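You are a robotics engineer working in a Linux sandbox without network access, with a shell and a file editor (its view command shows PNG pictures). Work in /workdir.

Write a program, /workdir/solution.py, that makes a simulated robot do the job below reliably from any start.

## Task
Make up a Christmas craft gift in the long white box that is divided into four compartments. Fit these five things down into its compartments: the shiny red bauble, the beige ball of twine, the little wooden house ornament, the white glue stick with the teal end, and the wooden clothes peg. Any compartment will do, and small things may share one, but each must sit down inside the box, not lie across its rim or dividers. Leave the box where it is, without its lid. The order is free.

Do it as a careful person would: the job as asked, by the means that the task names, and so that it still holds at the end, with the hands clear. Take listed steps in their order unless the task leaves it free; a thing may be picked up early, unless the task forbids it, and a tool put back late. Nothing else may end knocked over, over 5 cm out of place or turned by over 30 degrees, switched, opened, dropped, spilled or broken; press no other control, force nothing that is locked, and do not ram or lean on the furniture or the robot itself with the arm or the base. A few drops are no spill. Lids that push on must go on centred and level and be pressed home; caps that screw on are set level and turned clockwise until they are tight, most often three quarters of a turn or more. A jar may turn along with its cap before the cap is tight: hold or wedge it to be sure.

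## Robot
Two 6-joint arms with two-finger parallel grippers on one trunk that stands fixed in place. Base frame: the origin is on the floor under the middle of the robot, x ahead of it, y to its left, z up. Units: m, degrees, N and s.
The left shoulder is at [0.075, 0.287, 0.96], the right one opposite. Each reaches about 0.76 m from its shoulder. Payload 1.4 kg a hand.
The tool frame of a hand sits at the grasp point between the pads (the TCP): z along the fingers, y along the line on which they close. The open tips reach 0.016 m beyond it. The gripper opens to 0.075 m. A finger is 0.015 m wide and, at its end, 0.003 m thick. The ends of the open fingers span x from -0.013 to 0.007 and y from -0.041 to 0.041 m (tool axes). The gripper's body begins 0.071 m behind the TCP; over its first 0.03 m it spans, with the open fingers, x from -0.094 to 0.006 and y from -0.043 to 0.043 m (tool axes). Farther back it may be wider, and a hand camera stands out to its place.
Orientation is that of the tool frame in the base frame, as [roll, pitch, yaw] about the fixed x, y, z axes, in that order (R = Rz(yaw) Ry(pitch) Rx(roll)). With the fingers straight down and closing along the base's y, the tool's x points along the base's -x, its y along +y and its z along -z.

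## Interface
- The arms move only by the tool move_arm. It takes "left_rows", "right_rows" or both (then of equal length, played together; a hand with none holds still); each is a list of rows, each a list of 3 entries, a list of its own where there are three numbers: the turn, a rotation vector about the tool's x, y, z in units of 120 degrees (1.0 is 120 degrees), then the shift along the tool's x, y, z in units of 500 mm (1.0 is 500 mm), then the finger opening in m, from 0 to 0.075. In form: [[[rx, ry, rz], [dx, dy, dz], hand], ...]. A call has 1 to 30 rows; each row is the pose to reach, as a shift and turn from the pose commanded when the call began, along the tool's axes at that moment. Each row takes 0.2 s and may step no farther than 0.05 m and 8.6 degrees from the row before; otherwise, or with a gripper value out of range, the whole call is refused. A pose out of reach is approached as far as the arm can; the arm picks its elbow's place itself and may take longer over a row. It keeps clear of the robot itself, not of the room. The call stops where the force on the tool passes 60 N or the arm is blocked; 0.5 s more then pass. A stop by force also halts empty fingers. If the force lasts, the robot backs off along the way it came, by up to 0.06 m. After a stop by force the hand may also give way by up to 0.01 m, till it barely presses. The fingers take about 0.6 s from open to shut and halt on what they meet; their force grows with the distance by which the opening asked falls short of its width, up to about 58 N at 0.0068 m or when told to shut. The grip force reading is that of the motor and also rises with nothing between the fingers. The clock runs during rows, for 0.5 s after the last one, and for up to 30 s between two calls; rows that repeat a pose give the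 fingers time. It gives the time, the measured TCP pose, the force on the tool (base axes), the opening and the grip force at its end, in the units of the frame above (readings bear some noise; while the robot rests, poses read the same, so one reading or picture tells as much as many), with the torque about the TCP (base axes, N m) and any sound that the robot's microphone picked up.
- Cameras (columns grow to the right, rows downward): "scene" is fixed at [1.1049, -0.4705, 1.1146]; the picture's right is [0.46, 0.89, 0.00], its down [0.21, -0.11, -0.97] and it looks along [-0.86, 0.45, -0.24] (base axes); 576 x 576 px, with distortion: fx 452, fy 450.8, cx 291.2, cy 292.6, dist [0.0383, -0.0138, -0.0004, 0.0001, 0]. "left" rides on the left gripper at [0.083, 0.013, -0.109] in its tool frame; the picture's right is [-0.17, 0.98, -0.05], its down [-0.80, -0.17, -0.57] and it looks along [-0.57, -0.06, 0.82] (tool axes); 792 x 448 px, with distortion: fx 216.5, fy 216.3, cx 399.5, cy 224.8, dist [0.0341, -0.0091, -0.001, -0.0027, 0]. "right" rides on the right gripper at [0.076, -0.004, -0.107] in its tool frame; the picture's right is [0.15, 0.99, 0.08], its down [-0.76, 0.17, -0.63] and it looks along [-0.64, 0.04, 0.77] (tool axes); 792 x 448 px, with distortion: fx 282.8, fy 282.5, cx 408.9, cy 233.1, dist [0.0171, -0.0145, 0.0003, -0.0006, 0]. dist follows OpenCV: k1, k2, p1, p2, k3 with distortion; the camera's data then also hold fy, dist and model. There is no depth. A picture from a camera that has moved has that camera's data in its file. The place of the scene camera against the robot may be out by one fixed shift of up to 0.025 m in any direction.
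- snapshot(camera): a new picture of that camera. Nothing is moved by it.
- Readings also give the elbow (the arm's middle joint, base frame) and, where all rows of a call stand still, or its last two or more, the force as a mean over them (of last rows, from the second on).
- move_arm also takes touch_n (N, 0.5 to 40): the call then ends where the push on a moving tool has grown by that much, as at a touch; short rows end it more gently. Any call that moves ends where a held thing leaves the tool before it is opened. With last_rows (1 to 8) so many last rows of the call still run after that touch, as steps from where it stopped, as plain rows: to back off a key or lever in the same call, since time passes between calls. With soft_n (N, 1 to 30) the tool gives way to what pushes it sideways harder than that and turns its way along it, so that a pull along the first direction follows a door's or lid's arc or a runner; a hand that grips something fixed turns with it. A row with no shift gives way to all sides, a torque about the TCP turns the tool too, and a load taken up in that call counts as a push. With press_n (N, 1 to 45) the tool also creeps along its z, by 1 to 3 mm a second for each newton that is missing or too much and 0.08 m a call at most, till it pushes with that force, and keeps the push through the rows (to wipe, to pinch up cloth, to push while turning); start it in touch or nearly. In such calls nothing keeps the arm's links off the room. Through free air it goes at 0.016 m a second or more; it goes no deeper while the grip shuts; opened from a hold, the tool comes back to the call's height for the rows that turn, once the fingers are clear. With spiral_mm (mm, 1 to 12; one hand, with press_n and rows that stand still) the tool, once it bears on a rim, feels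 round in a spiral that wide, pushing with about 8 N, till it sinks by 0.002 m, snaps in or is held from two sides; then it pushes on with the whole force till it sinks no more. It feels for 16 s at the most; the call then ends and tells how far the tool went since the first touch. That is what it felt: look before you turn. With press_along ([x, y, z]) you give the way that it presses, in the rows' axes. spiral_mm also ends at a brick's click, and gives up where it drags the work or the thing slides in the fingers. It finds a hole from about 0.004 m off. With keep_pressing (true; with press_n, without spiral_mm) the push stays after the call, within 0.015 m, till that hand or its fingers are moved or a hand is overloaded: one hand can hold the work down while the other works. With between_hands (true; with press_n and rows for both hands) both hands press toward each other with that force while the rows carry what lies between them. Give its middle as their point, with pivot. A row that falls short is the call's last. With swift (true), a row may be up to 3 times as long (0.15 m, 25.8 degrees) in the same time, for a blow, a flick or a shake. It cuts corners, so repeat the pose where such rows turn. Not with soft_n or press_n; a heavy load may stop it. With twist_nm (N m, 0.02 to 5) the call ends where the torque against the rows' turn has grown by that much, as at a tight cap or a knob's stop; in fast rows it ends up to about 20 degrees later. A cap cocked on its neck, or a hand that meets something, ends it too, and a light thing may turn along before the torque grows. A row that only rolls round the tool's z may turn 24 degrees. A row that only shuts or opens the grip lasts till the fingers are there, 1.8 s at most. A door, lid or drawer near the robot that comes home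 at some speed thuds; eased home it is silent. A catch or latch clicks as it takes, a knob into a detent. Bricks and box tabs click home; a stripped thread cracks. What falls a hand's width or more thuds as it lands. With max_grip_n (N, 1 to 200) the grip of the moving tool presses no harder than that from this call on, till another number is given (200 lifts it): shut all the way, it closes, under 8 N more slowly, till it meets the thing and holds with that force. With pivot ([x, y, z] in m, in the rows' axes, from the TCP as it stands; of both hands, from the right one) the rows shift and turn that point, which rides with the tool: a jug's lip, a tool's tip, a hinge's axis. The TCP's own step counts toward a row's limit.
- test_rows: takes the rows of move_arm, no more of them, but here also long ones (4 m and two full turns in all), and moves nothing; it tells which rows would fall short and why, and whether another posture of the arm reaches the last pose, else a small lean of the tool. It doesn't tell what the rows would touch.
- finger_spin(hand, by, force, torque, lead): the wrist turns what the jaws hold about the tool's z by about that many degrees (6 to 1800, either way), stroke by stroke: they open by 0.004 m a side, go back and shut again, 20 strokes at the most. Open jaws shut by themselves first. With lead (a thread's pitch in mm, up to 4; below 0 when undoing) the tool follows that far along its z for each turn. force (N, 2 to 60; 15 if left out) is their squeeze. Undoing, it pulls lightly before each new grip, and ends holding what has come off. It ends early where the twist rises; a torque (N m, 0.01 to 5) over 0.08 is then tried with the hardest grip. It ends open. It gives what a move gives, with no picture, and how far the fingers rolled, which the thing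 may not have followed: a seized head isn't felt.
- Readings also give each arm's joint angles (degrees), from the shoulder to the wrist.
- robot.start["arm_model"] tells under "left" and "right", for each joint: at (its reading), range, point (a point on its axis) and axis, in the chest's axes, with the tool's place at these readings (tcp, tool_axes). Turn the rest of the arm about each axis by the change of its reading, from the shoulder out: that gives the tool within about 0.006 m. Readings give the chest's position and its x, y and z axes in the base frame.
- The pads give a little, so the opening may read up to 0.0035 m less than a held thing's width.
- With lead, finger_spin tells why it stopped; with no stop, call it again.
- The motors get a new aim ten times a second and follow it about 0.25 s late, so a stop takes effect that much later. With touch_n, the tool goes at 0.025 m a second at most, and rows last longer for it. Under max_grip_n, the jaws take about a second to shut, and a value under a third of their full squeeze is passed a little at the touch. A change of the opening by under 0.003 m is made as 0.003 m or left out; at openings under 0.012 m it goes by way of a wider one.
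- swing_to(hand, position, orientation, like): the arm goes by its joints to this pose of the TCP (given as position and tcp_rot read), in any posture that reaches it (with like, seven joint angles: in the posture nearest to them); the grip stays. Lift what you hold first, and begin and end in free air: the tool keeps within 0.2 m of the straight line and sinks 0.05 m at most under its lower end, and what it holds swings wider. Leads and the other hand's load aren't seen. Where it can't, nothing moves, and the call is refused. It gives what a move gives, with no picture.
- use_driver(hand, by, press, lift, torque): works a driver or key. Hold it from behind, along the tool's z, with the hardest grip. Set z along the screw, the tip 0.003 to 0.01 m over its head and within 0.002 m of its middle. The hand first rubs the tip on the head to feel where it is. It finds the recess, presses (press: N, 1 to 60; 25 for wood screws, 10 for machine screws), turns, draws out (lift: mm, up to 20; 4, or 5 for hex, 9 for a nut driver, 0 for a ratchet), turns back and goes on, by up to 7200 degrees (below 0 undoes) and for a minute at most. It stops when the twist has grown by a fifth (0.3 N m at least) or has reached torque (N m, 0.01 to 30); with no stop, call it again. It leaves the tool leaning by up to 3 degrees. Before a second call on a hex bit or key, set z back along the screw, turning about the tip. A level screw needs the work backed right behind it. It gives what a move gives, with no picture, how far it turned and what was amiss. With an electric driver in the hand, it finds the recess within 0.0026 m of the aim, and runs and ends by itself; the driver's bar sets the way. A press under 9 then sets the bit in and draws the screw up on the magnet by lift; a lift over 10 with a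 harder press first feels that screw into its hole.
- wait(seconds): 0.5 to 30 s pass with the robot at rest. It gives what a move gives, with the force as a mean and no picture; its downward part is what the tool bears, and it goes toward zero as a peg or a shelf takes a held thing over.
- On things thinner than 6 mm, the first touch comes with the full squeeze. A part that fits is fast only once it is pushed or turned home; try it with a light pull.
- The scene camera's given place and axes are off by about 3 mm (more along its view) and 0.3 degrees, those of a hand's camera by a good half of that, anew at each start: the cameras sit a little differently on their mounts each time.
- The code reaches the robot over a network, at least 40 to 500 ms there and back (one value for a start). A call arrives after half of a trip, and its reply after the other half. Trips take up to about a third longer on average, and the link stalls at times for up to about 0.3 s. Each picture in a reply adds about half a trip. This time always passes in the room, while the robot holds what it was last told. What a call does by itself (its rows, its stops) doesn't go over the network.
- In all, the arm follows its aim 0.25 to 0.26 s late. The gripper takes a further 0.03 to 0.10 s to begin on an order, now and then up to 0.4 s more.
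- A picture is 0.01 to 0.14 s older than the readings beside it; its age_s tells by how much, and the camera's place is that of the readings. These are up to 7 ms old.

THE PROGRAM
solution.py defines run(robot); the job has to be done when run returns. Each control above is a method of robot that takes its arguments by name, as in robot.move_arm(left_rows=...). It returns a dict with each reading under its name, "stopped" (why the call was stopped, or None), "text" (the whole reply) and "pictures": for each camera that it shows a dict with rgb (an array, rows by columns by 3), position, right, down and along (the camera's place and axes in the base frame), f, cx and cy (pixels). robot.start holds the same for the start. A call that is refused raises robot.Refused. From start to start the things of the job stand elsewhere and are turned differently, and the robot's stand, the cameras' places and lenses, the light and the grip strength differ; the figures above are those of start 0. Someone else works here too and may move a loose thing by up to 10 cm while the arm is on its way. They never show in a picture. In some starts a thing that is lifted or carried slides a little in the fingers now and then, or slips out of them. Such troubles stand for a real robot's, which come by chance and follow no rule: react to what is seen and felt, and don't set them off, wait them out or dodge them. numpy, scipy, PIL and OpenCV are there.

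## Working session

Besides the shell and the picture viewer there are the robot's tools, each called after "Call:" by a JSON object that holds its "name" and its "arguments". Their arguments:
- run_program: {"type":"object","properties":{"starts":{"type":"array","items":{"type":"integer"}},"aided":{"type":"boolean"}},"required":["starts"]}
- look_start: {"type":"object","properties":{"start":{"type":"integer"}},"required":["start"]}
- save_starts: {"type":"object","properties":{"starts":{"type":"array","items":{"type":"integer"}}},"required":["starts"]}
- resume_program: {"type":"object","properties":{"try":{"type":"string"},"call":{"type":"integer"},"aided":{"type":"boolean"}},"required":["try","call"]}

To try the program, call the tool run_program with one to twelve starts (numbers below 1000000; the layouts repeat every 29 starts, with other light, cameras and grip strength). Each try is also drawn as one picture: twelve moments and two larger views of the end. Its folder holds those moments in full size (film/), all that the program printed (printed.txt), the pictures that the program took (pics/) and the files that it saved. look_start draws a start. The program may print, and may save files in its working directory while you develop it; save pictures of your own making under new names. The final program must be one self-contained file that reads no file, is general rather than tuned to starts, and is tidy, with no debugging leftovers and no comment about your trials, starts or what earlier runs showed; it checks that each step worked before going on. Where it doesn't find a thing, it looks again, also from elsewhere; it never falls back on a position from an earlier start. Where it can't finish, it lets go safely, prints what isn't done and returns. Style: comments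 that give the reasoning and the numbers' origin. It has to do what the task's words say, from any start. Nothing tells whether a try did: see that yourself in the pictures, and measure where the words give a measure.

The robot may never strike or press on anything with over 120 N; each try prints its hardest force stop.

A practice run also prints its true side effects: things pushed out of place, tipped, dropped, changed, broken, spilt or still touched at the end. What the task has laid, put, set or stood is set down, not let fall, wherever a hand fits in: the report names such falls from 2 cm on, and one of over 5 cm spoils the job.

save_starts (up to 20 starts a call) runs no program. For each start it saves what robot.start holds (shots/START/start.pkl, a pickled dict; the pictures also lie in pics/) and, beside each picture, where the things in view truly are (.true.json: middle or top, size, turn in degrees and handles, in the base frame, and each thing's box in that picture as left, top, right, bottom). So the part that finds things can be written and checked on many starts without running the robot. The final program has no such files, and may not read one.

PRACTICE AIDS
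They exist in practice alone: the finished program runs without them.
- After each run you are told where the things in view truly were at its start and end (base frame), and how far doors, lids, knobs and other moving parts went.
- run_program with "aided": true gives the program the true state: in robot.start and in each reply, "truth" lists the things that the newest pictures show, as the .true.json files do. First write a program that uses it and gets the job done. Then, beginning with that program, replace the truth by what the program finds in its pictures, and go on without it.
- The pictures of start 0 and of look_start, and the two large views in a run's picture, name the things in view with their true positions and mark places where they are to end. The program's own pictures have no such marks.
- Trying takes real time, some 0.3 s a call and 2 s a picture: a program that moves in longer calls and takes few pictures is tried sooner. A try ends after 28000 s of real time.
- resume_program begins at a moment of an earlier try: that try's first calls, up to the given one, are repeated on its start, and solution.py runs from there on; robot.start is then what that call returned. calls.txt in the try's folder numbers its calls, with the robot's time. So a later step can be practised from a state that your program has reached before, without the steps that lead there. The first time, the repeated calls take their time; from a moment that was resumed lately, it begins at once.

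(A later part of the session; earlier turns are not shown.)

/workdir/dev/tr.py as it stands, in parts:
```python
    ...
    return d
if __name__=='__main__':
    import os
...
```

```bash
cd /workdir; cat > dev/mont.py <<'E'
import sys,cv2,numpy as np
def mont(files,out,cols,scale=1.0,labels=None):
    ims=[cv2.imread(f) if isinstance(f,str) else f for f in files]
    h=max(i.shape[0] for i in ims); w=max(i.shape[1] for i in ims)
    rows=(len(ims)+cols-1)//cols
    M=np.zeros((rows*h,cols*w,3),np.uint8)
    for k,i in enumerate(ims):
        r,c=divmod(k,cols)
        if i.ndim==2: i=cv2.cvtColor(i,cv2.COLOR_GRAY2BGR)
        M[r*h:r*h+i.shape[0],c*w:c*w+i.shape[1]]=i
        if labels: cv2.putText(M,str(labels[k]),(c*w+4,r*h+16),0,0.55,(0,255,255),1)
    if scale!=1: M=cv2.resize(M,None,fx=scale,fy=scale,interpolation=cv2.INTER_AREA if scale<1 else cv2.INTER_CUBIC)
    cv2.imwrite(out,M)
if __name__=='__main__':
    mont(sys.argv[4:],sys.argv[1],int(sys.argv[2]),float(sys.argv[3]),[f.split('/')[-3][-8:]+' '+f.split('/')[-1] if f.count('/')>1 else f for f in sys.argv[4:]])
E
python3 dev/mont.py dev/m1.png 3 1 shots/{1,2,3,4,5,6,7,8,9}/pics/000_scene.png
python3 dev/mont.py dev/m2.png 2 1 shots/{1,2,3,4,5,6,7,8}/pics/000_left.png
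python3 - <<'E'
import pickle,numpy as np
np.set_printoptions(precision=3,suppress=True,linewidth=200)
from scipy.spatial.transform import Rotation as Ro
for s in range(40):
    d=pickle.load(open(f'/workdir/shots/{s}/start.pkl','rb'))
    p=d['pictures']['scene']; o=[p['position'],p['along'],p['f'],p['rgb'].shape[:2]]
    for h in ('left','right'):
        p=d['pictures'][h]; R=Ro.from_euler('xyz',d[h+'_tcp_rot'],degrees=True).as_matrix()
        o+=[R.T@(p['position']-d[h+'_position']),R.T@p['along'],p['f']]
    print(s,*o)
for s in range(0,40,4):
    d=pickle.load(open(f'/workdir/shots/{s}/start.pkl','rb'))
    print(d['left_position'],d['left_tcp_rot'],d['right_position'],d['right_tcp_rot'],d['chest position'])
E
```

```text
0 [ 1.105 -0.47   1.115] [-0.862  0.447 -0.238] 452.0 (576, 576) [ 0.083  0.013 -0.108] [-0.572 -0.06   0.818] 216.5 [ 0.075 -0.004 -0.109] [-0.637  0.036  0.77 ] 282.8
1 [ 1.182 -0.472  1.134] [-0.876  0.414 -0.246] 548.2 (576, 576) [ 0.083  0.002 -0.109] [-0.614 -0.003  0.79 ] 258.8 [ 0.077 -0.013 -0.111] [-0.645  0.03   0.764] 251.0
2 [0.455 0.736 1.121] [-0.12  -0.956 -0.267] 566.5 (576, 576) [ 0.081  0.012 -0.108] [-0.564 -0.07   0.823] 250.6 [ 0.081 -0.01  -0.109] [-0.639  0.114  0.76 ] 243.2
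3 [ 1.159 -0.147  1.302] [-0.829  0.239 -0.506] 532.4 (576, 576) [ 0.084  0.006 -0.106] [-0.612 -0.056  0.789] 241.3 [ 0.081 -0.009 -0.111] [-0.641  0.007  0.768] 222.4
4 [ 0.476 -0.93   1.234] [-0.013  0.927 -0.374] 771.5 (576, 576) [ 0.087  0.008 -0.11 ] [-0.614 -0.046  0.788] 271.8 [ 0.081 -0.01  -0.11 ] [-0.559  0.115  0.821] 224.5
5 [ 0.28  -0.881  1.192] [ 0.123  0.932 -0.341] 682.9 (576, 576) [ 0.086  0.004 -0.111] [-0.652 -0.084  0.753] 194.0 [ 0.08  -0.01  -0.112] [-0.649  0.08   0.757] 203.5
6 [ 0.54  -0.954  1.123] [-0.063  0.971 -0.232] 657.8 (576, 576) [ 0.078  0.006 -0.108] [-0.601 -0.115  0.791] 231.9 [ 0.079 -0.013 -0.111] [-0.639  0.112  0.761] 208.2
7 [0.321 0.712 1.15 ] [ 0.165 -0.939 -0.302] 553.3 (576, 576) [ 0.086  0.009 -0.111] [-0.573 -0.051  0.818] 276.4 [ 0.08  -0.011 -0.113] [-0.596  0.08   0.799] 229.8
8 [ 1.056 -0.521  1.236] [-0.769  0.509 -0.387] 477.5 (576, 576) [ 0.077  0.008 -0.106] [-0.637 -0.042  0.769] 208.1 [ 0.086 -0.003 -0.113] [-0.567  0.009  0.824] 298.4
9 [ 1.029 -0.457  1.206] [-0.746  0.532 -0.402] 643.1 (576, 576) [ 0.083  0.013 -0.108] [-0.633 -0.097  0.768] 192.1 [ 0.077 -0.011 -0.11 ] [-0.635  0.07   0.769] 235.9
10 [ 0.864 -0.801  1.157] [-0.583  0.758 -0.293] 512.9 (576, 576) [ 0.078  0.004 -0.108] [-0.603 -0.05   0.796] 254.8 [ 0.085 -0.007 -0.111] [-0.657  0.035  0.753] 219.7
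11 [0.988 0.544 1.14 ] [-0.682 -0.683 -0.261] 537.5 (576, 576) [ 0.085  0.009 -0.107] [-0.646 -0.113  0.755] 286.9 [ 0.079 -0.003 -0.113] [-0.556  0.084  0.827] 262.5
12 [ 0.702 -0.803  1.145] [-0.341  0.886 -0.313] 627.4 (576, 576) [ 0.084  0.005 -0.111] [-0.651 -0.107  0.752] 228.5 [ 0.077 -0.003 -0.108] [-0.565  0.088  0.821] 265.6
13 [ 1.138 -0.627  1.29 ] [-0.765  0.485 -0.423] 556.8 (576, 576) [ 0.077  0.007 -0.107] [-0.611 -0.099  0.785] 232.2 [ 0.082 -0.01  -0.113] [-0.591  0.012  0.807] 357.8
14 [ 1.026 -0.601  1.244] [-0.733  0.539 -0.414] 502.4 (576, 576) [ 0.084  0.003 -0.11 ] [-0.586  0.01   0.81 ] 218.1 [ 0.083 -0.007 -0.11 ] [-0.61   0.128  0.782] 203.7
15 [ 0.878 -0.807  1.185] [-0.578  0.747 -0.33 ] 570.9 (576, 576) [ 0.085  0.006 -0.108] [-0.56  -0.105  0.822] 290.7 [ 0.076 -0.012 -0.109] [-0.636  0.106  0.764] 219.3
16 [0.106 0.73  1.229] [ 0.367 -0.852 -0.373] 800.8 (576, 576) [ 0.076  0.013 -0.107] [-0.618 -0.002  0.786] 215.9 [ 0.082 -0.008 -0.113] [-0.562  0.115  0.819] 223.0
17 [ 0.943 -0.759  1.313] [-0.6    0.648 -0.469] 532.2 (576, 576) [ 0.081  0.006 -0.11 ] [-0.651 -0.055  0.757] 232.7 [ 0.083 -0.009 -0.111] [-0.545  0.039  0.837] 199.0
18 [ 1.092 -0.649  1.095] [-0.804  0.559 -0.202] 561.9 (576, 576) [ 0.086  0.002 -0.109] [-0.566 -0.065  0.822] 236.4 [ 0.082 -0.009 -0.111] [-0.611  0.12   0.783] 213.6
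19 [ 1.006 -0.692  1.283] [-0.686  0.585 -0.432] 541.4 (576, 576) [ 0.087  0.009 -0.111] [-0.572 -0.032  0.82 ] 262.5 [ 0.076 -0.007 -0.109] [-0.669  0.128  0.732] 197.6
20 [ 1.004 -0.712  1.199] [-0.699  0.627 -0.344] 562.3 (576, 576) [ 0.085  0.009 -0.111] [-0.587 -0.048  0.808] 301.5 [ 0.079 -0.013 -0.112] [-0.65   0.026  0.76 ] 205.7
21 [ 1.172 -0.386  1.273] [-0.829  0.338 -0.446] 498.9 (576, 576) [ 0.084  0.007 -0.11 ] [-0.625 -0.11   0.773] 221.3 [ 0.076 -0.005 -0.109] [-0.595  0.061  0.802] 274.5
22 [ 0.803 -0.707  1.21 ] [-0.503  0.758 -0.415] 639.6 (576, 576) [ 0.084  0.013 -0.108] [-0.633 -0.097  0.768] 273.1 [ 0.08  -0.01  -0.112] [-0.672  0.073  0.737] 211.7
23 [ 1.181 -0.573  1.246] [-0.782  0.507 -0.362] 494.7 (576, 576) [ 0.082  0.007 -0.106] [-0.654 -0.046  0.755] 253.1 [ 0.074 -0.013 -0.109] [-0.657  0.027  0.754] 196.9
24 [0.684 0.882 1.123] [-0.329 -0.911 -0.247] 520.6 (576, 576) [ 0.088  0.013 -0.111] [-0.607  0.005  0.795] 263.8 [ 0.077 -0.004 -0.11 ] [-0.55  -0.004  0.835] 257.6
25 [0.375 0.83  1.194] [ 0.067 -0.927 -0.37 ] 702.7 (576, 576) [ 0.083  0.011 -0.11 ] [-0.651 -0.044  0.758] 231.8 [ 0.077 -0.009 -0.11 ] [-0.676  0.022  0.736] 324.8
26 [-0.036  0.621  1.175] [ 0.586 -0.757 -0.289] 589.2 (576, 576) [ 0.076  0.013 -0.106] [-0.593 -0.093  0.8  ] 249.3 [ 0.08  -0.008 -0.11 ] [-0.593  0.049  0.804] 185.3
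27 [1.167 0.184 1.235] [-0.888 -0.266 -0.375] 573.0 (576, 576) [ 0.085  0.007 -0.106] [-0.571 -0.07   0.818] 228.8 [ 0.076 -0.013 -0.108] [-0.58   0.083  0.81 ] 192.4
28 [ 1.086 -0.649  1.098] [-0.768  0.605 -0.209] 502.4 (576, 576) [ 0.083  0.005 -0.11 ] [-0.616 -0.01   0.787] 229.8 [ 0.085 -0.006 -0.111] [-0.57  -0.002  0.822] 233.3
29 [0.308 0.815 1.233] [ 0.05  -0.924 -0.378] 654.5 (576, 576) [ 0.085  0.006 -0.11 ] [-0.585 -0.004  0.811] 208.5 [ 0.08  -0.009 -0.111] [-0.603  0.063  0.795] 236.1
30 [ 1.186 -0.339  1.32 ] [-0.839  0.287 -0.463] 534.4 (576, 576) [ 0.08   0.004 -0.106] [-0.639  0.002  0.769] 208.2 [ 0.083 -0.004 -0.108] [-0.538  0.087  0.839] 211.9
31 [0.128 1.033 1.247] [ 0.271 -0.92  -0.283] 777.3 (576, 576) [ 0.081  0.008 -0.109] [-0.575  0.007  0.818] 231.3 [ 0.083 -0.003 -0.108] [-0.669  0.003  0.743] 209.2
32 [ 1.    -0.629  1.101] [-0.736  0.638 -0.229] 500.9 (576, 576) [ 0.085  0.007 -0.11 ] [-0.66  -0.065  0.749] 194.1 [ 0.082 -0.014 -0.11 ] [-0.625  0.093  0.775] 223.8
33 [ 1.053 -0.605  1.279] [-0.745  0.496 -0.447] 499.4 (576, 576) [ 0.079  0.01  -0.112] [-0.54  -0.083  0.837] 280.9 [ 0.076 -0.008 -0.111] [-0.593  0.03   0.805] 195.9
34 [ 0.948 -0.636  1.153] [-0.665  0.668 -0.333] 672.7 (576, 576) [ 0.079  0.012 -0.109] [-0.586 -0.014  0.81 ] 218.3 [ 0.081 -0.006 -0.108] [-0.639 -0.008  0.769] 242.7
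35 [0.445 0.771 1.117] [-0.036 -0.965 -0.258] 619.7 (576, 576) [ 0.087  0.007 -0.111] [-0.613 -0.07   0.787] 258.7 [ 0.077 -0.005 -0.109] [-0.568  0.11   0.816] 304.1
36 [0.857 0.625 1.105] [-0.529 -0.814 -0.24 ] 541.7 (576, 576) [ 0.077  0.005 -0.107] [-0.562 -0.03   0.827] 201.0 [ 0.08  -0.002 -0.113] [-0.611  0.008  0.791] 281.7
37 [-0.047  0.645  1.21 ] [ 0.534 -0.766 -0.358] 544.6 (576, 576) [ 0.086  0.012 -0.11 ] [-0.642 -0.077  0.763] 221.3 [ 0.078 -0.01  -0.108] [-0.646  0.039  0.762] 241.1
38 [ 0.593 -0.787  1.135] [-0.334  0.891 -0.309] 692.2 (576, 576) [ 0.082  0.01  -0.111] [-0.567 -0.035  0.823] 234.9 [ 0.082 -0.014 -0.113] [-0.593  0.069  0.802] 283.0
39 [ 1.188 -0.445  1.108] [-0.882  0.412 -0.227] 458.7 (576, 576) [ 0.084  0.006 -0.112] [-0.572  0.008  0.82 ] 241.8 [ 0.076 -0.012 -0.111] [-0.539  0.08   0.838] 273.3
[0.2599, 0.0856, 1.0222] [180.0, 0.4, 179.8] [0.2559, -0.4679, 1.0206] [-179.1, -0.1, 179.8] [0.0, -0.0001, 0.9602]
[0.269, 0.04, 1.0135] [-179.5, -0.1, 179.7] [0.2292, -0.4983, 1.0118] [-179.1, -0.1, 179.9] [0.0001, 0.0001, 0.9598]
[0.2556, 0.0937, 1.0256] [-179.4, 0.0, 179.8] [0.2654, -0.4564, 1.0228] [-179.3, -0.2, 179.9] [0.0, 0.0001, 0.9601]
[0.3061, 0.2998, 1.023] [179.7, 0.1, 179.5] [0.2992, -0.2553, 1.0229] [179.6, 0.0, 179.9] [0.0001, 0.0001, 0.96]
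[0.261, 0.0832, 1.0084] [179.9, 0.4, 179.8] [0.3062, -0.1327, 1.0084] [-179.8, 0.1, -179.7] [0.0001, 0.0001, 0.9601]
[0.2573, 0.0883, 1.0264] [-179.4, -0.1, 179.8] [0.2589, -0.4695, 1.0242] [-179.4, 0.0, 179.8] [0.0, 0.0002, 0.9598]
[0.3145, 0.2368, 1.0169] [-179.4, 0.0, 179.9] [0.2835, -0.4287, 1.0144] [-179.4, -0.3, 179.8] [-0.0, 0.0002, 0.96]
[0.249, 0.1063, 1.0187] [-179.5, -0.5, 179.7] [0.2647, -0.4574, 1.0167] [-179.4, 0.1, 179.8] [0.0001, -0.0001, 0.96]
[0.2724, 0.1932, 1.0237] [-179.6, 0.1, -179.9] [0.2864, -0.4291, 1.0211] [-179.3, -0.1, 179.9] [0.0, -0.0002, 0.9599]
[0.3019, 0.1399, 1.0178] [-179.5, 0.1, 179.8] [0.2559, -0.4679, 1.0152] [-179.3, 0.0, 179.9] [0.0, 0.0001, 0.96]
```

View /workdir/dev/m1.png

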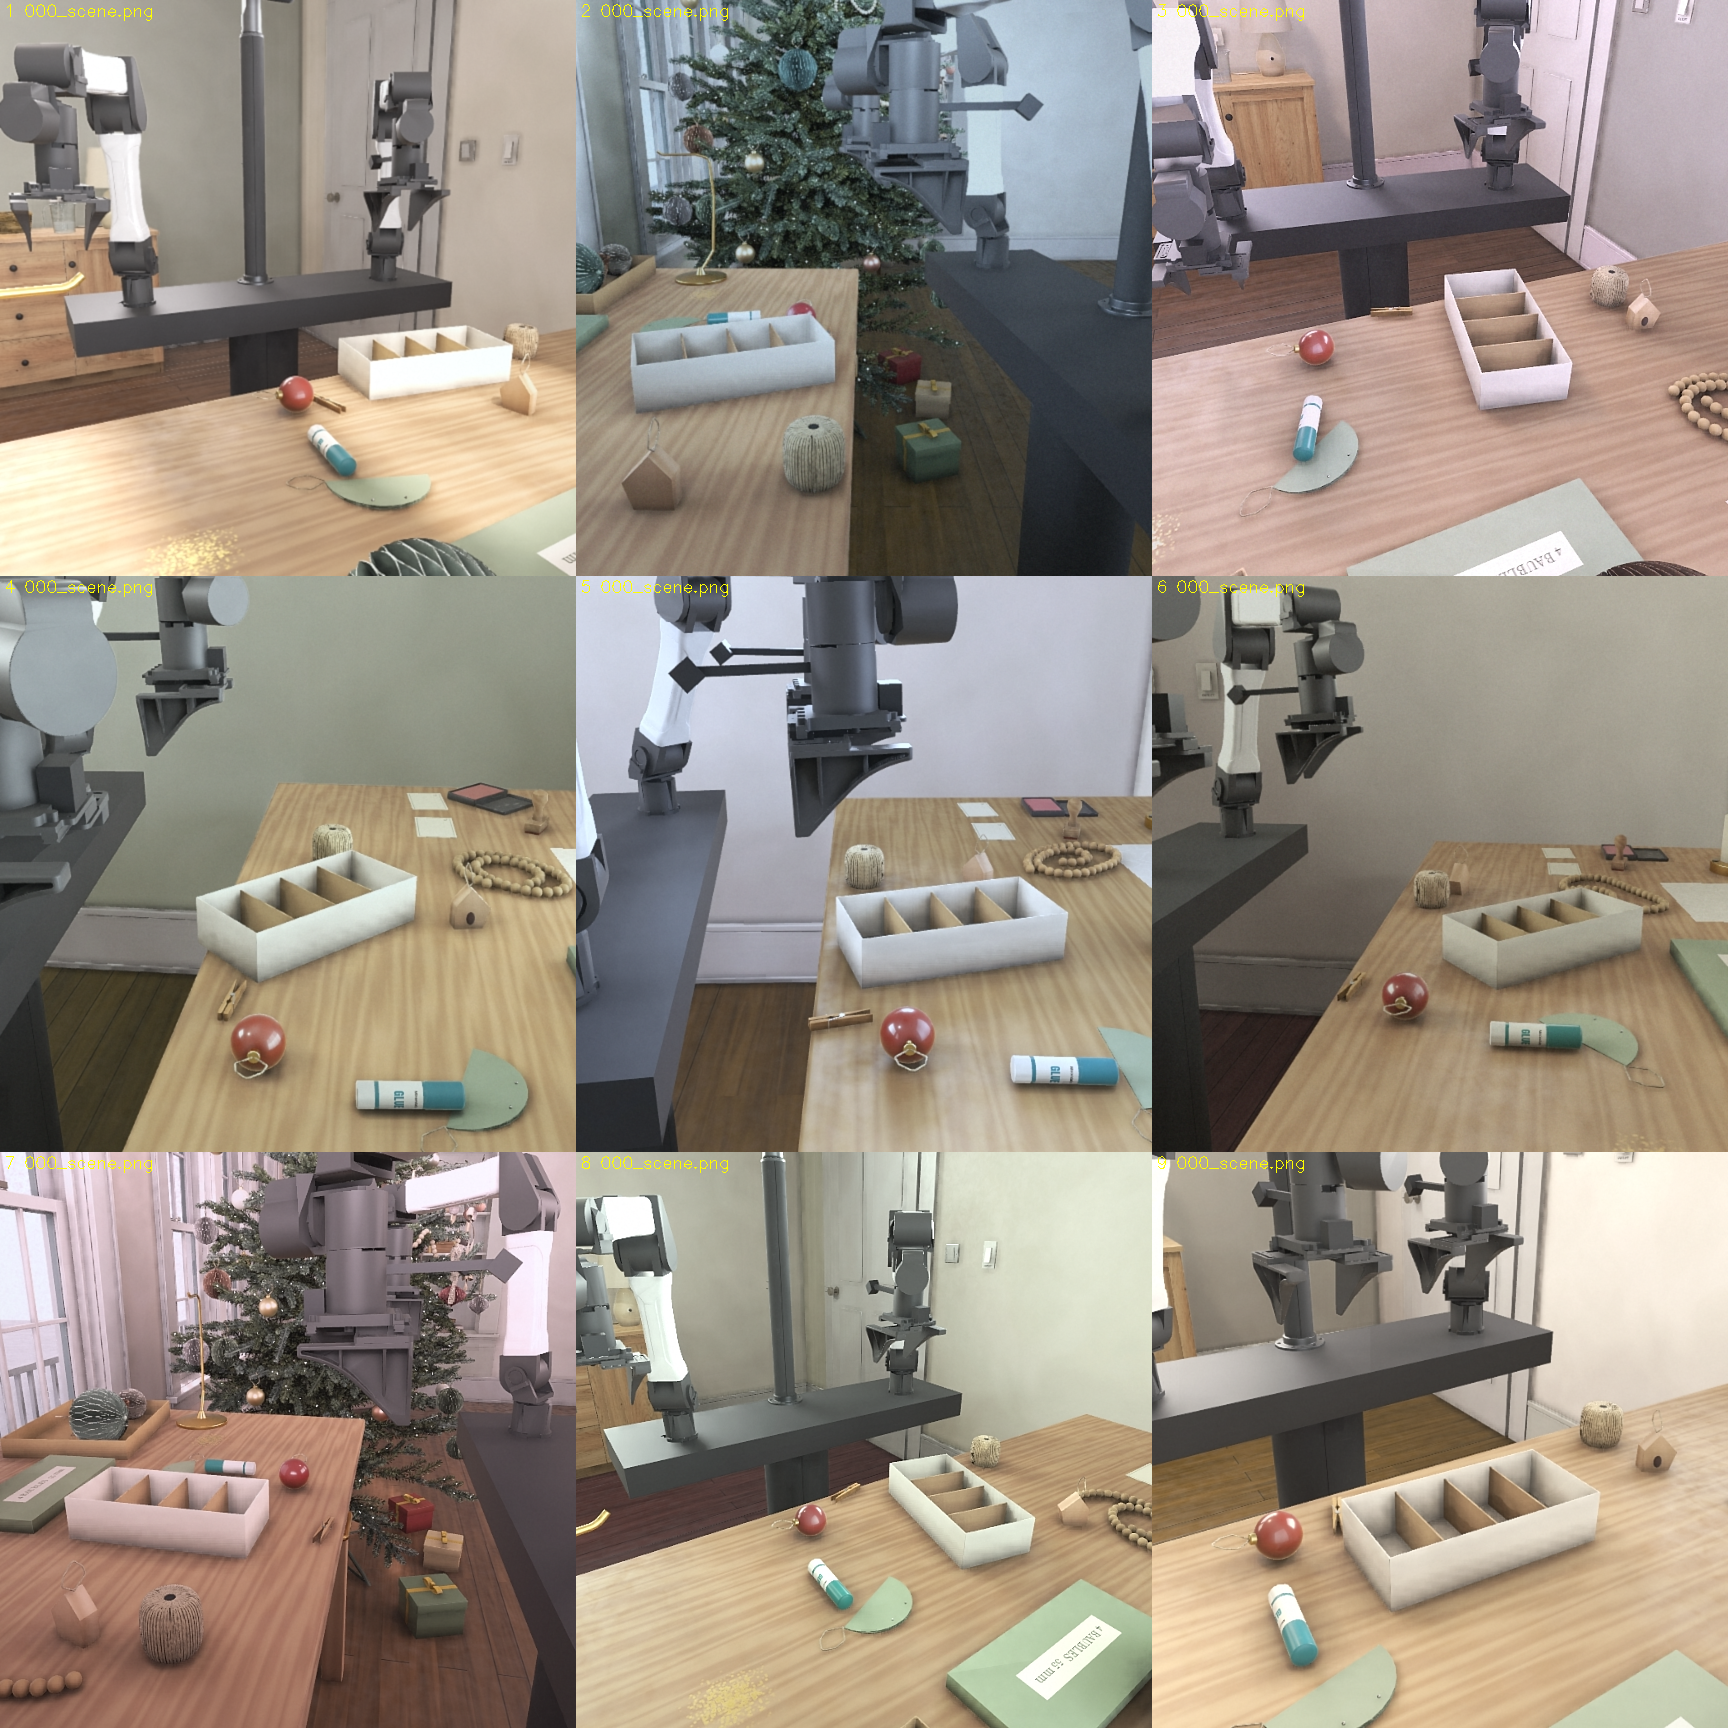

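View /workdir/dev/m2.png

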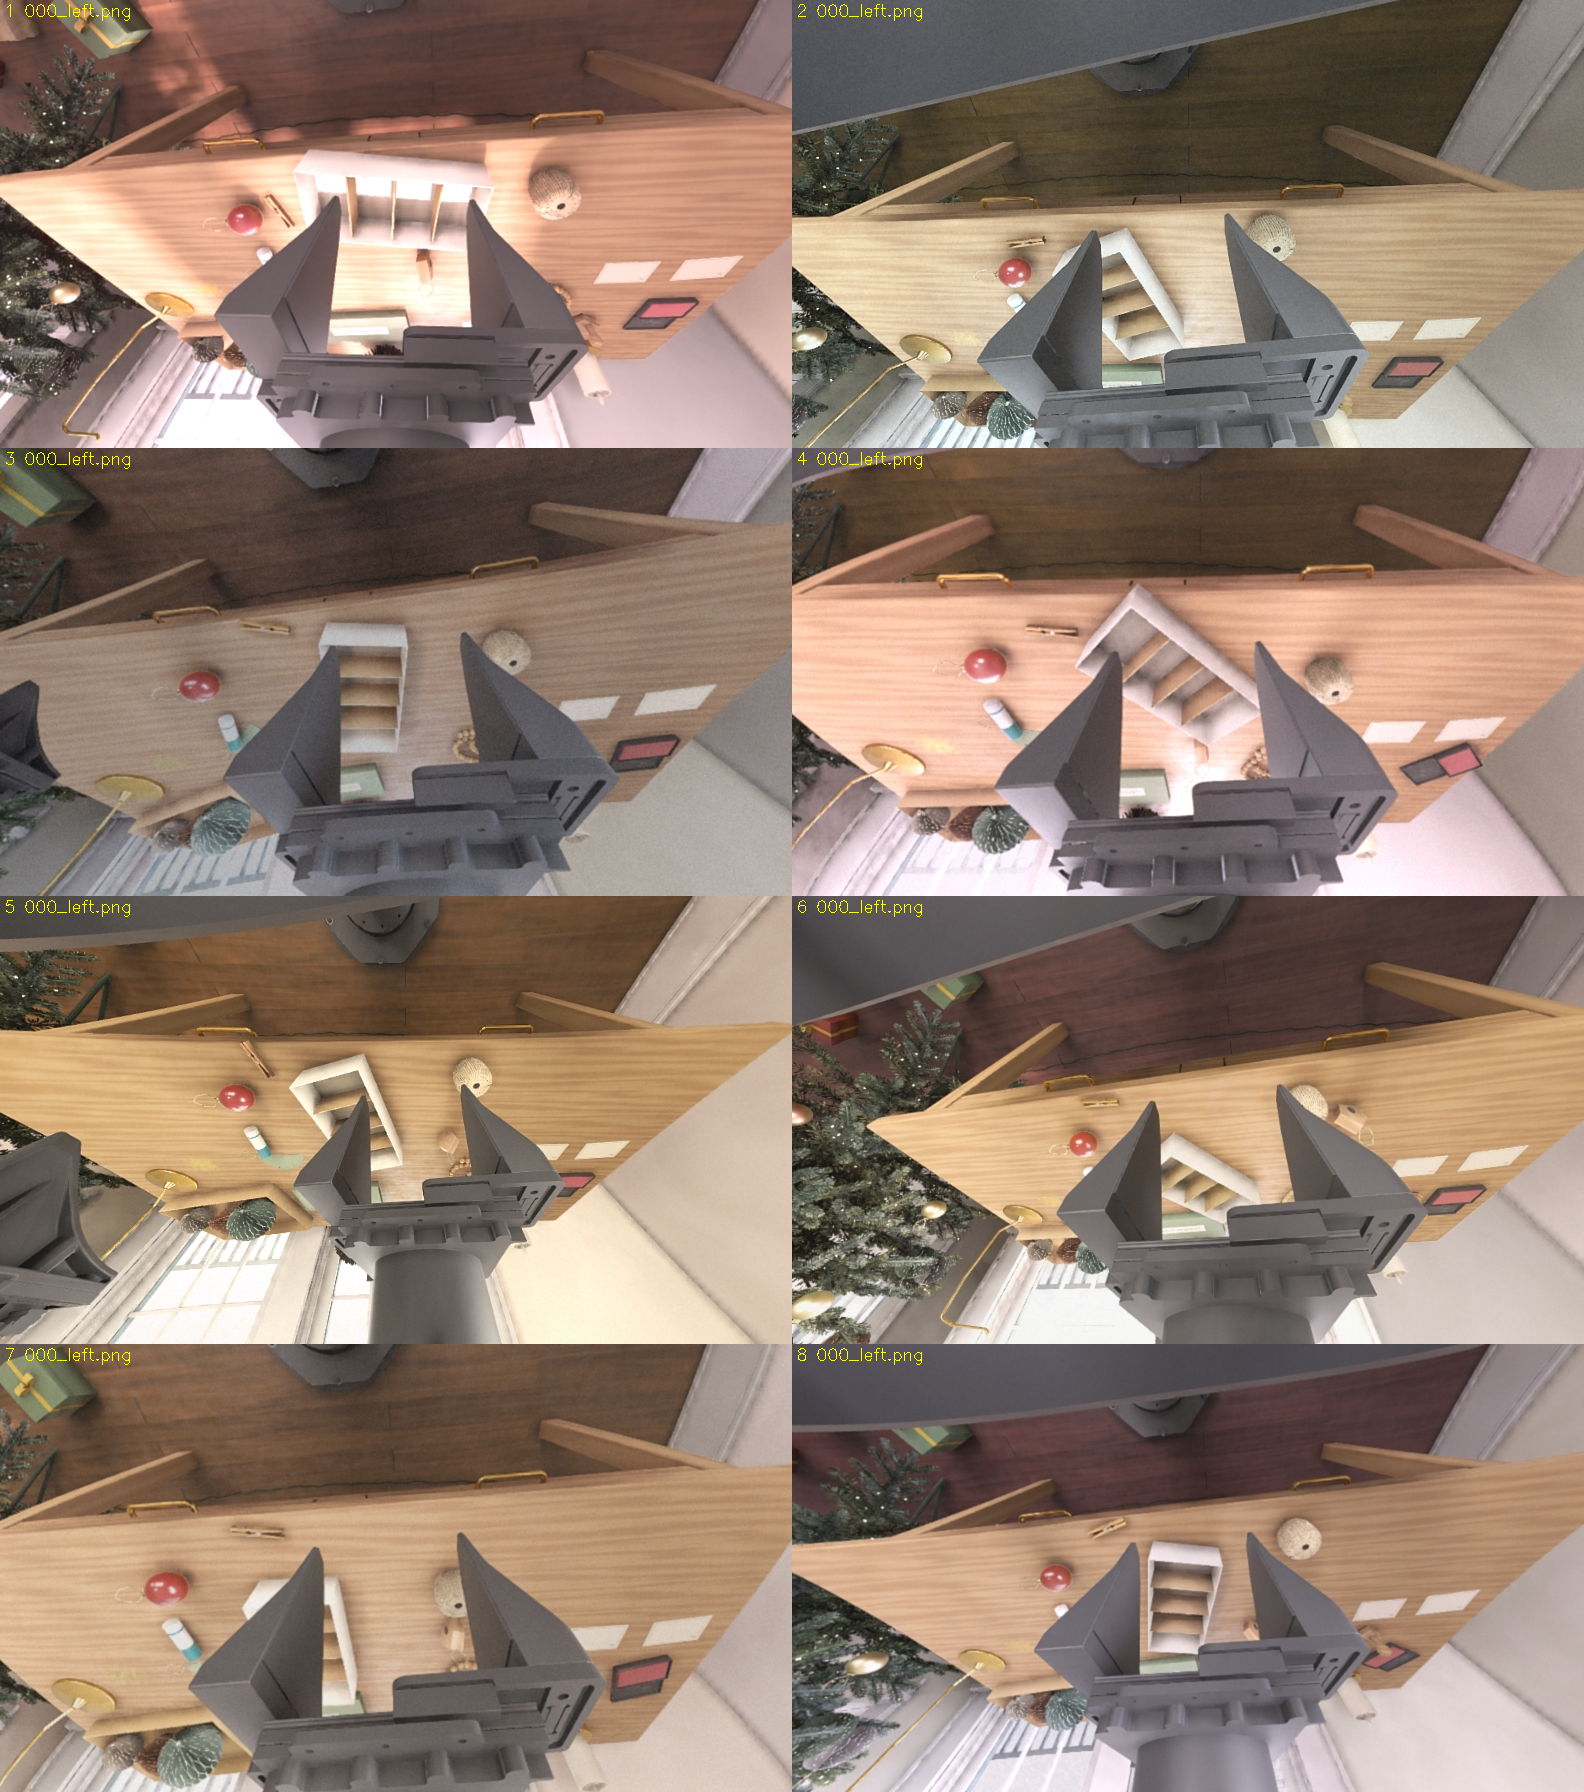

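```bash
cd /workdir; which gcc g++ cc; python3 --version; free -g | head -2
cat > dev/base0.py <<'E'
import numpy as np, cv2, pickle, time, os
from scipy.spatial.transform import Rotation as Rot
np.set_printoptions(precision=4,suppress=True,linewidth=200)
def pose(R,p):
    T=np.eye(4);T[:3,:3]=R;T[:3,3]=p;return T
def rv(v): return Rot.from_rotvec(v).as_matrix()
DOWN=np.diag([-1.,1,-1])
def read(r,h): return pose(Rot.from_euler('xyz',r[h+'_tcp_rot'],degrees=True).as_matrix(),r[h+'_position'])
def tool(h,p,tilt,roll=0,az=None):
    b=np.array([0.06,0.3 if h=='left' else -0.3])
    a=np.arctan2(p[1]-b[1],p[0]-b[0]) if az is None else np.radians(az)
    return pose(rv([0,0,a])@rv([0,-np.radians(tilt),0])@rv([0,0,np.radians(roll)])@DOWN,p)
class Arm:
    def __init__(s,robot,h):
        s.robot=robot;s.h=h;s.r=robot.start;s.cmd=read(s.r,h);s.gap=0.075
    def go(s,T,gap=None,step=0.03,hold=0,**kw):
        if gap is not None: s.gap=gap
        D=np.linalg.inv(s.cmd)@T; w=Rot.from_matrix(D[:3,:3]).as_rotvec(degrees=True); d=D[:3,3]
        n=int(max(1,np.ceil(np.linalg.norm(d)/step),np.ceil(np.linalg.norm(w)/7)))
        rows=[[list(w*k/n/120),list(d*k/n/0.5),s.gap] for k in list(range(1,n+1))+[n]*hold]
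        s.r=s.robot.move_arm(**{s.h+'_rows':rows},**kw); s.cmd=T
        M=read(s.r,s.h)
        print(s.h,'t',s.r['t'],'cmd',T[:3,3],'err mm',np.round((M[:3,3]-T[:3,3])*1e3,1),'rot',np.round(Rot.from_matrix(M[:3,:3]@T[:3,:3].T).as_rotvec(degrees=True),1),'F',s.r[s.h+'_ft_force'],'q',s.r[s.h+'_joint angles'],s.r['stopped'])
        return s.r
E
cat dev/base0.py > solution.py; cat >> solution.py <<'E'
def run(robot):
    print(os.getcwd(), os.listdir('.'), [m for m in dir(robot) if not m.startswith('_')])
    log=[]
    for h,sg in (('left',1),('right',-1)):
        a=Arm(robot,h); home=a.cmd.copy()
        for i,(p,t,ro) in enumerate([((0.42,0.25,1.0),0,0),((0.52,0.2,1.0),20,0),((0.48,0.05,1.0),20,0),((0.42,0.0,0.98),10,50),((0.42,0.0,0.98),10,-50),((0.45,0.3,0.95),0,60*sg),((0.45,0.3,0.95),0,-60*sg),((0.56,0.1,0.95),35,0),((0.40,0.1,0.92),0,0),((0.5,0.15,0.95),10,90*sg)]):
            T=tool(h,(p[0],p[1]*sg,p[2]),t,ro)
            t0=time.time(); r=a.go(T); t1=time.time()
            if i==0: print(r['text'],list(r.keys()),list(r['pictures']))
            s=robot.snapshot(camera=h)
            if i==0: print(s['text'],list(s.keys()),t1-t0,time.time()-t1)
            sc=robot.snapshot(camera='scene') if h=='right' else None
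            log.append(dict(h=h,cmd=T,move=r,snap=s,scene=sc))
        a.go(tool(h,(0.3,0.4*sg,1.02),0))
    print(robot.test_rows(left_rows=[[[0,0,0],[-1.5,0,0],0.075]]))
    pickle.dump((robot.start,log),open('log.pkl','wb'))
E
```

```text
Python 3.13.15
               total        used        free      shared  buff/cache   available
Mem:               3           0           3           0           0           3which: no gcc in (/usr/local/sbin:/usr/local/bin:/usr/sbin:/usr/bin:/sbin:/bin)
which: no g++ in (/usr/local/sbin:/usr/local/bin:/usr/sbin:/usr/bin:/sbin:/bin)
which: no cc in (/usr/local/sbin:/usr/local/bin:/usr/sbin:/usr/bin:/sbin:/bin)
```

Call:
{"name": "run_program", "arguments": {"starts": [0], "aided": true}}

```text
start 0: the program ran to its end; ended at 75 s after 53 calls; force stops 0; side effects: none; picture: runs/003_start0/film.png
truly, at the start (base frame, m): boxed bauble middle [0.416, -0.256, 0.796], turned -89.0 degrees; divided bauble box middle [0.465, 0.026, 0.797], turned -166.0 degrees; ball of twine middle [0.371, 0.247, 0.794], turned -153.0 degrees; wooden house ornament middle [0.542, 0.308, 0.811], turned -156.0 degrees; glue stick middle [0.547, -0.267, 0.777], turned -83.0 degrees; clothes peg middle [0.346, -0.163, 0.769], turned -73.0 degrees
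truly, at the end (base frame, m): boxed bauble middle [0.416, -0.256, 0.796], turned -89.0 degrees; divided bauble box middle [0.465, 0.026, 0.797], turned -166.0 degrees; ball of twine middle [0.371, 0.247, 0.794], turned -153.0 degrees; wooden house ornament middle [0.542, 0.308, 0.811], turned -156.0 degrees; glue stick middle [0.547, -0.267, 0.777], turned -83.0 degrees; clothes peg middle [0.346, -0.163, 0.769], turned -73.0 degrees; green fold-out ornament cover middle [0.646, -0.248, 0.767], turned to -0.0 degrees (shut 0.0, open 355.0); small green fold-out paper ornament middle [0.646, -0.271, 0.765], turned -130.0 degrees
truly, parts that move: left table drawer slides from 0 (shut) to 320 (open) mm: 0 at the start, 0 to 0 on the way, 0 at the end; green fold-out ornament cover turns from 0 (shut) to 355 (open) degrees: -0 at the start, -0 to -0 on the way, -0 at the end; right table drawer slides from 0 (shut) to 320 (open) mm: 0 at the start, 0 to 0 on the way, 0 at the end
cmd [ 0.56 -0.1   0.95] err mm [-355.2  164.4    4.8] rot [ -3.3 -11.8 102. ] F [4.1, 4.5, 1.6] q [62.7, 7.2, 0.0, 106.3, 39.6, 64.2, -58.6] None
right t 65.5 cmd [ 0.4  -0.1   0.92] err mm [-157.2   16.3   -7.9] rot [ -2.3 -11.8 102.3] F [3.2, 4.7, 1.2] q [60.5, -2.3, 0.0, 123.5, 48.9, 93.6, -72.8] None
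right t 70.6 cmd [ 0.5  -0.15  0.95] err mm [-236.2  166.7    9.4] rot [ -3.1 -11.8 102.3] F [-3.5, -3.2, -2.6] q [52.0, 19.1, 0.0, 86.9, 60.2, 83.4, 20.4] None
right t 74.2 cmd [ 0.3  -0.4   1.02] err mm [117.2 335.1  -8.7] rot [  4.9 -12.3  80.7] F [-4.4, -2.3, -2.8] q [33.5, 39.3, 0.0, 43.1, 86.9, 84.2, -24.3] None
{'stopped': None, 'text': 'left hand would fall short: row 1 (row 1: joint 4 at its end (1 is at the shoulder); short by 0.354 m and 0.0 degrees; no clear posture reaches the last pose from here)', 'left hand would fall short': 'row 1 (row 1: joint 4 at its end (1 is at the shoulder); short by 0.354 m and 0.0 degrees; no clear posture reaches the last pose from here)', 'truth': [{'name': 'boxed bauble', 'centre': [0.416, -0.256, 0.796], 'size': [0.055, 0.055, 0.102], 'yaw': -89.0, 'tilt': 80, 'foot_top_z': [0.76, 0.832]}, {'name': 'divided bauble box', 'centre': [0.465, 0.026, 0.797], 'size': [0.27, 0.13, 0.066], 'yaw': -166.0, 'tilt': 0, 'foot_top_z': [0.764, 0.83]}, {'name': 'ball of twine', 'centre': [0.371, 0.247, 0.794], 'size': [0.062, 0.062, 0.059], 'yaw': -153.0, 'tilt': 0, 'foot_top_z': [0.764, 0.824]}, {'name': 'wooden house ornament', 'centre': [0.542, 0.308, 0.811], 'size': [0.055, 0.045, 0.095], 'yaw': -156.0, 'tilt': 5, 'foot_top_z': [0.76, 0.861]}, {'name': 'glue stick', 'centre': [0.547, -0.267, 0.777], 'size': [0.025, 0.024, 0.097], 'yaw': -83.0, 'tilt': 90, 'foot_top_z': [0.762, 0.792]}, {'name': 'clothes peg', 'centre': [0.346, -0.163, 0.769], 'size': [0.073, 0.013, 0.01], 'yaw': -73.0, 'tilt': 0, 'foot_top_z': [0.765, 0.774]}, {'name': 'green fold-out ornament cover', 'centre': [0.646, -0.248, 0.767], 'handles': [[0.679, -0.242, 0.769]], 'moves': 'turns', 'axis': [0.18, -0.98, 0.0], 'pivot': [0.618, -0.253, 0.765], 'now': -0.0, 'shut_open':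 [0.0, 355.0]}, {'name': 'small green fold-out paper ornament', 'centre': [0.646, -0.271, 0.765], 'size': [0.002, 0.08, 0.173], 'yaw': -130.0, 'tilt': 90, 'foot_top_z': [0.764, 0.767]}, {'name': 'right table drawer', 'centre': [0.526, -0.271, 0.658], 'handles': [[0.319, -0.274, 0.68]], 'moves': 'slides', 'axis': [-1.0, -0.02, 0.0], 'now': 0.0, 'shut_open': [0.0, 0.32]}], 'pictures': {}}
```

```bash
cd /workdir/runs/003_start0; ls . pics | head -40; cut -c1-420 printed.txt | head -75; head -5 calls.txt | cut -c1-200
```

```text
.:
calls.txt
film
film.png
log.pkl
pics
printed.txt
solution.py

pics:
000_left.json
000_left.png
000_right.json
000_right.png
000_scene.json
000_scene.png
002_left.json
002_left.png
004_left.json
004_left.png
007_left.json
007_left.png
010_left.json
010_left.png
012_left.json
012_left.png
015_left.json
015_left.png
018_left.json
018_left.png
020_left.json
020_left.png
023_left.json
023_left.png
025_left.json
025_left.png
029_right.json
029_right.png
030_scene.json
030_scene.png
/workdir/runs/003_start0 ['.link', 'solution.py', 'printed.txt', 'pics'] ['Refused', 'start']
left t 2.4 cmd [0.42 0.25 1.  ] err mm [-4.8 -8.3  0.1] rot [-0.1 -1.3  0.7] F [-6.5, 1.3, -3.6] q [9.2, 29.9, 0.0, 61.8, 86.9, 90.2, 1.9] None
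t: 2.4
left_position: [0.4152, 0.2417, 1.0001]
left_tcp_rot: [179.9, 1.3, 172.8]
left_ft_force: [-6.5, 1.3, -3.6]
left_wrist_torque: [0.0, -0.1, 0.03]
left_finger_gap: 0.075
left_grip_force: 0.0
left_joint angles: [9.2, 29.9, 0.0, 61.8, 86.9, 90.2, 1.9]
left_elbow: [0.21, 0.2758, 1.1888]
left hand out of reach, approached as far as the arm can: row 8 (row 8: joint 4 at its end (1 is at the shoulder); short by 0.01 m and 0.0 degrees)
right_position: [0.2559, -0.4679, 1.0206]
right_tcp_rot: [-179.1, -0.1, 179.8]
right_ft_force: [0.2, -0.1, -0.6]
right_wrist_torque: [0.02, -0.02, -0.02]
right_finger_gap: 0.075
right_grip_force: 0.1
right_joint angles: [-34.6, 4.7, 0.0, 90.5, 84.4, 90.8, -34.4]
right_elbow: [0.0938, -0.3239, 1.223]
left joints allow a turn about the tool's z of: [120.0, -120.0]
chest position: [0.0, -0.0001, 0.9602]
chest axes: [[1.0, 0.0, 0.0], [0.0, 1.0, 0.0], [0.0, 0.0, 1.0]] ['stopped', 'text', 't', 'left_position', 'left_tcp_rot', 'left_ft_force', 'left_wrist_torque', 'left_finger_gap', 'left_grip_force', 'left_joint angles', 'left_elbow', 'left hand out of reach, approached as far as the arm can', 'right_position', 'right_tcp_rot', 'right_ft_force', 'right_wrist_torque', 'right_finger_gap', 'right_grip_force', 'right_joint
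taken ['stopped', 'text', 'taken', 'truth', 'pictures'] 1.2229058742523193 0.972491979598999
left t 4.8 cmd [0.52 0.2  1.  ] err mm [-10.3  -3.8   2.4] rot [-0.3 -0.1  0.7] F [-9.3, 4.2, -4.8] q [12.9, 36.8, 0.0, 50.4, 72.6, 90.2, 1.4] None
left t 7.8 cmd [0.48 0.05 1.  ] err mm [-6.2 -6.4  3.4] rot [-0.5 -0.9  0.5] F [-0.9, 0.6, -0.2] q [31.8, 46.2, 0.0, 34.0, 78.8, 90.5, 1.4] None
left t 10.8 cmd [0.42 0.   0.98] err mm [-0.6 -8.6 -7.5] rot [ 0.1 -0.6  0.3] F [-3.1, 3.3, -2.8] q [36.7, 49.3, 0.0, 35.5, 84.8, 89.9, 47.1] None
left t 12.9 cmd [0.42 0.   0.98] err mm [  6.  -14.9   2.1] rot [-16.2   8.1  82.3] F [-6.5, 5.1, -4.1] q [37.9, 50.8, 0.0, 30.2, 84.3, 89.9, 32.3] None
left t 16.9 cmd [0.45 0.3  0.95] err mm [-189.8 -272.9    1.4] rot [-7.1 -0.9 11.8] F [3.5, -1.9, 1.7] q [45.3, 4.4, 0.0, 108.0, 61.5, 86.3, 117.2] None
left t 22.1 cmd [0.45 0.3  0.95] err mm [-191.1 -272.8    2.2] rot [-7.9 -0.7 12.6] F [-2.6, 4.5, -1.5] q [51.6, 17.5, 0.0, 90.0, 65.4, 86.4, 4.4] None
left t 25.2 cmd [0.56 0.1  0.95] err mm [-150.1 -244.8   31.8] rot [-8.5 -0.9 12. ] F [-6.4, 11.5, -4.2] q [55.2, 48.3, 0.0, 40.7, 57.7, 111.3, 41.5] None
left t 27.2 cmd [0.4  0.1  0.92] err mm [ -39.1 -254.    54.2] rot [-16.7 -23.5  19.1] F [-5.1, 7.0, -3.7] q [57.9, 56.9, 0.0, 22.8, 75.4, 104.8, 43.6] None
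left t 31.3 cmd [0.5  0.15 0.95] err mm [ -89.4 -231.9   51. ] rot [-10.5 -23.7   2.4] F [-1.3, -0.8, 0.6] q [48.3, 21.6, 0.0, 84.4, 41.4, 105.8, 117.5] None
left t 35.1 cmd [0.3  0.4  1.02] err mm [ -99.9 -243.5  -79.4] rot [-11.2 -24.5   3. ] F [0.8, -2.7, 2.1] q [41.1, -37.8, 0.0, 141.6, 50.5, 98.1, 64.9] None
right t 38.0 cmd [ 0.42 -0.25  1.  ] err mm [-3.8 -0.1 -0.6] rot [ 0.2 -1.   0.2] F [-9.4, -2.9, -4.7] q [7.9, 30.2, 0.0, 61.6, 87.2, 89.9, -0.2] None
t: 38.0
left_position: [0.2001, 0.1566, 0.9406]
left_tcp_rot: [-159.1, 17.4, -151.1]
left_ft_force: [0.3, -3.5, 2.3]
left_wrist_torque: [-0.02, -0.09, 0.07]
left_finger_gap: 0.075
left_grip_force: 0.0
left_joint angles: [41.1, -37.8, 0.0, 141.6, 50.5, 98.1, 64.9]
left_elbow: [-0.047, 0.3931, 1.1688]
right_position: [0.4162, -0.2501, 0.9994]
right_tcp_rot: [179.9, 1.0, -171.9]
right_ft_force: [-9.4, -2.9, -4.7]
right_wrist_torque: [0.03, -0.05, 0.09]
right_finger_gap: 0.075
right_grip_force: 0.0
right_joint angles: [7.9, 30.2, 0.0, 61.6, 87.2, 89.9, -0.2]
right_elbow: [0.2111, -0.2789, 1.1881]
right joints allow a turn about the tool's z of: [0.0, 0.0]
chest position: [0.0, -0.0001, 0.9602]
chest axes: [[1.0, 0.0, 0.0], [0.0, 1.0, 0.0], [0.0, 0.0, 1.0]] ['stopped', 'text', 't', 'left_position', 'left_tcp_rot', 'left_ft_force', 'left_wrist_torque', 'left_finger_gap', 'left_grip_force', 'left_joint angles', 'left_elbow', 'right_position', 'right_tcp_rot', 'right_ft_force', 'right_wrist_torque', 'right_finger_gap', 'right_grip_force', 'right_joint angles', 'right_elbow', "right joints allow a turn about th
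taken ['stopped', 'text', 'taken', 'truth', 'pictures'] 1.8442962169647217 1.1657931804656982
right t 41.1 cmd [ 0.52 -0.2   1.  ] err mm [-2.1 -1.3  4.3] rot [ 0.1  0.  -0.2] F [-11.4, -2.6, -6.1] q [12.1, 39.9, 0.0, 44.7, 75.4, 90.0, 0.1] None
right t 44.4 cmd [ 0.48 -0.05  1.  ] err mm [0.3 0.8 4.9] rot [ 0.6 -0.5 -0.2] F [-8.6, -5.6, -4.5] q [30.7, 49.2, 0.0, 28.1, 82.0, 89.8, 0.2] None
right t 48.5 cmd [ 0.42 -0.    0.98] err mm [ 0.3  1.3 -5.7] rot [-0.3  0.7 -0.2] F [1.7, 1.7, -0.4] q [43.9, 50.6, 0.0, 32.7, 87.5, 90.4, -45.7] None
right t 51.0 cmd [ 0.42 -0.    0.98] err mm [-0.1  2.6  2.9] rot [-12.  -11.6  89.3] F [-0.7, -0.1, 0.5] q [43.5, 50.6, 0.0, 30.4, 87.6, 90.5, -37.2] None
right t 53.4 cmd [ 0.45 -0.3   0.95] err mm [-27.4 302.9  32.2] rot [ -7.6 -13.2 139. ] F [-5.5, -4.1, -3.7] q [43.3, 51.1, 0.0, 29.6, 87.6, 90.7, -36.4] None
right t 58.2 cmd [ 0.45 -0.3   0.95] err mm [-29.7 300.4  24.5] rot [ -2.4 -11.  101.9] F [0.9, 0.2, -0.2] q [45.0, 30.9, 0.0, 68.3, 71.1, 91.1, -117.3] None
right t 62.0 cmd [ 0.56 -0.1   0.95] err mm [-355.2  164.4    4.8] rot [ -3.3 -11.8 102. ] F [4.1, 4.5, 1.6] q [62.7, 7.2, 0.0, 106.3, 39.6, 64.2, -58.6] None
right t 65.5 cmd [ 0.4  -0.1   0.92] err mm [-157.2   16.3   -7.9] rot [ -2.3 -11.8 102.3] F [3.2, 4.7, 1.2] q [60.5, -2.3, 0.0, 123.5, 48.9, 93.6, -72.8] None
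right t 70.6 cmd [ 0.5  -0.15  0.95] err mm [-236.2  166.7    9.4] rot [ -3.1 -11.8 102.3] F [-3.5, -3.2, -2.6] q [52.0, 19.1, 0.0, 86.9, 60.2, 83.4, 20.4] None
right t 74.2 cmd [ 0.3  -0.4   1.02] err mm [117.2 335.1  -8.7] rot [  4.9 -12.3  80.7] F [-4.4, -2.3, -2.8] q [33.5, 39.3, 0.0, 43.1, 86.9, 84.2, -24.3] None
{'stopped': None, 'text': 'left hand would fall short: row 1 (row 1: joint 4 at its end (1 is at the shoulder); short by 0.354 m and 0.0 degrees; no clear posture reaches the last pose from here)', 'left hand would fall short': 'row 1 (row 1: joint 4 at its end (1 is at the shoulder); short by 0.354 m and 0.0 degrees; no clear posture reaches the last pose from here)', 'truth': [{'name': 'boxed bauble', 'centre': [0.
1 2.4 s move_arm
2 2.8 s snapshot
3 4.8 s move_arm
4 5.2 s snapshot
5 7.8 s move_arm
```

```bash
cd /workdir; ls runs/003_start0/pics/*.png | xargs -n1 basename | tr '\n' ' '; python3 dev/mont.py dev/m1.png 2 1 runs/003_start0/pics/{002_left,004_left,007_left,010_left,029_right,032_right}.png
```

```text
000_left.png 000_right.png 000_scene.png 002_left.png 004_left.png 007_left.png 010_left.png 012_left.png 015_left.png 018_left.png 020_left.png 023_left.png 025_left.png 029_right.png 030_scene.png 032_right.png 033_scene.png 035_right.png 036_scene.png 038_right.png 039_scene.png 041_right.png 042_scene.png 044_right.png 045_scene.png 047_right.png 048_scene.png 050_right.png 051_scene.png 053_right.png 054_scene.png 056_right.png 057_scene.png 
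```

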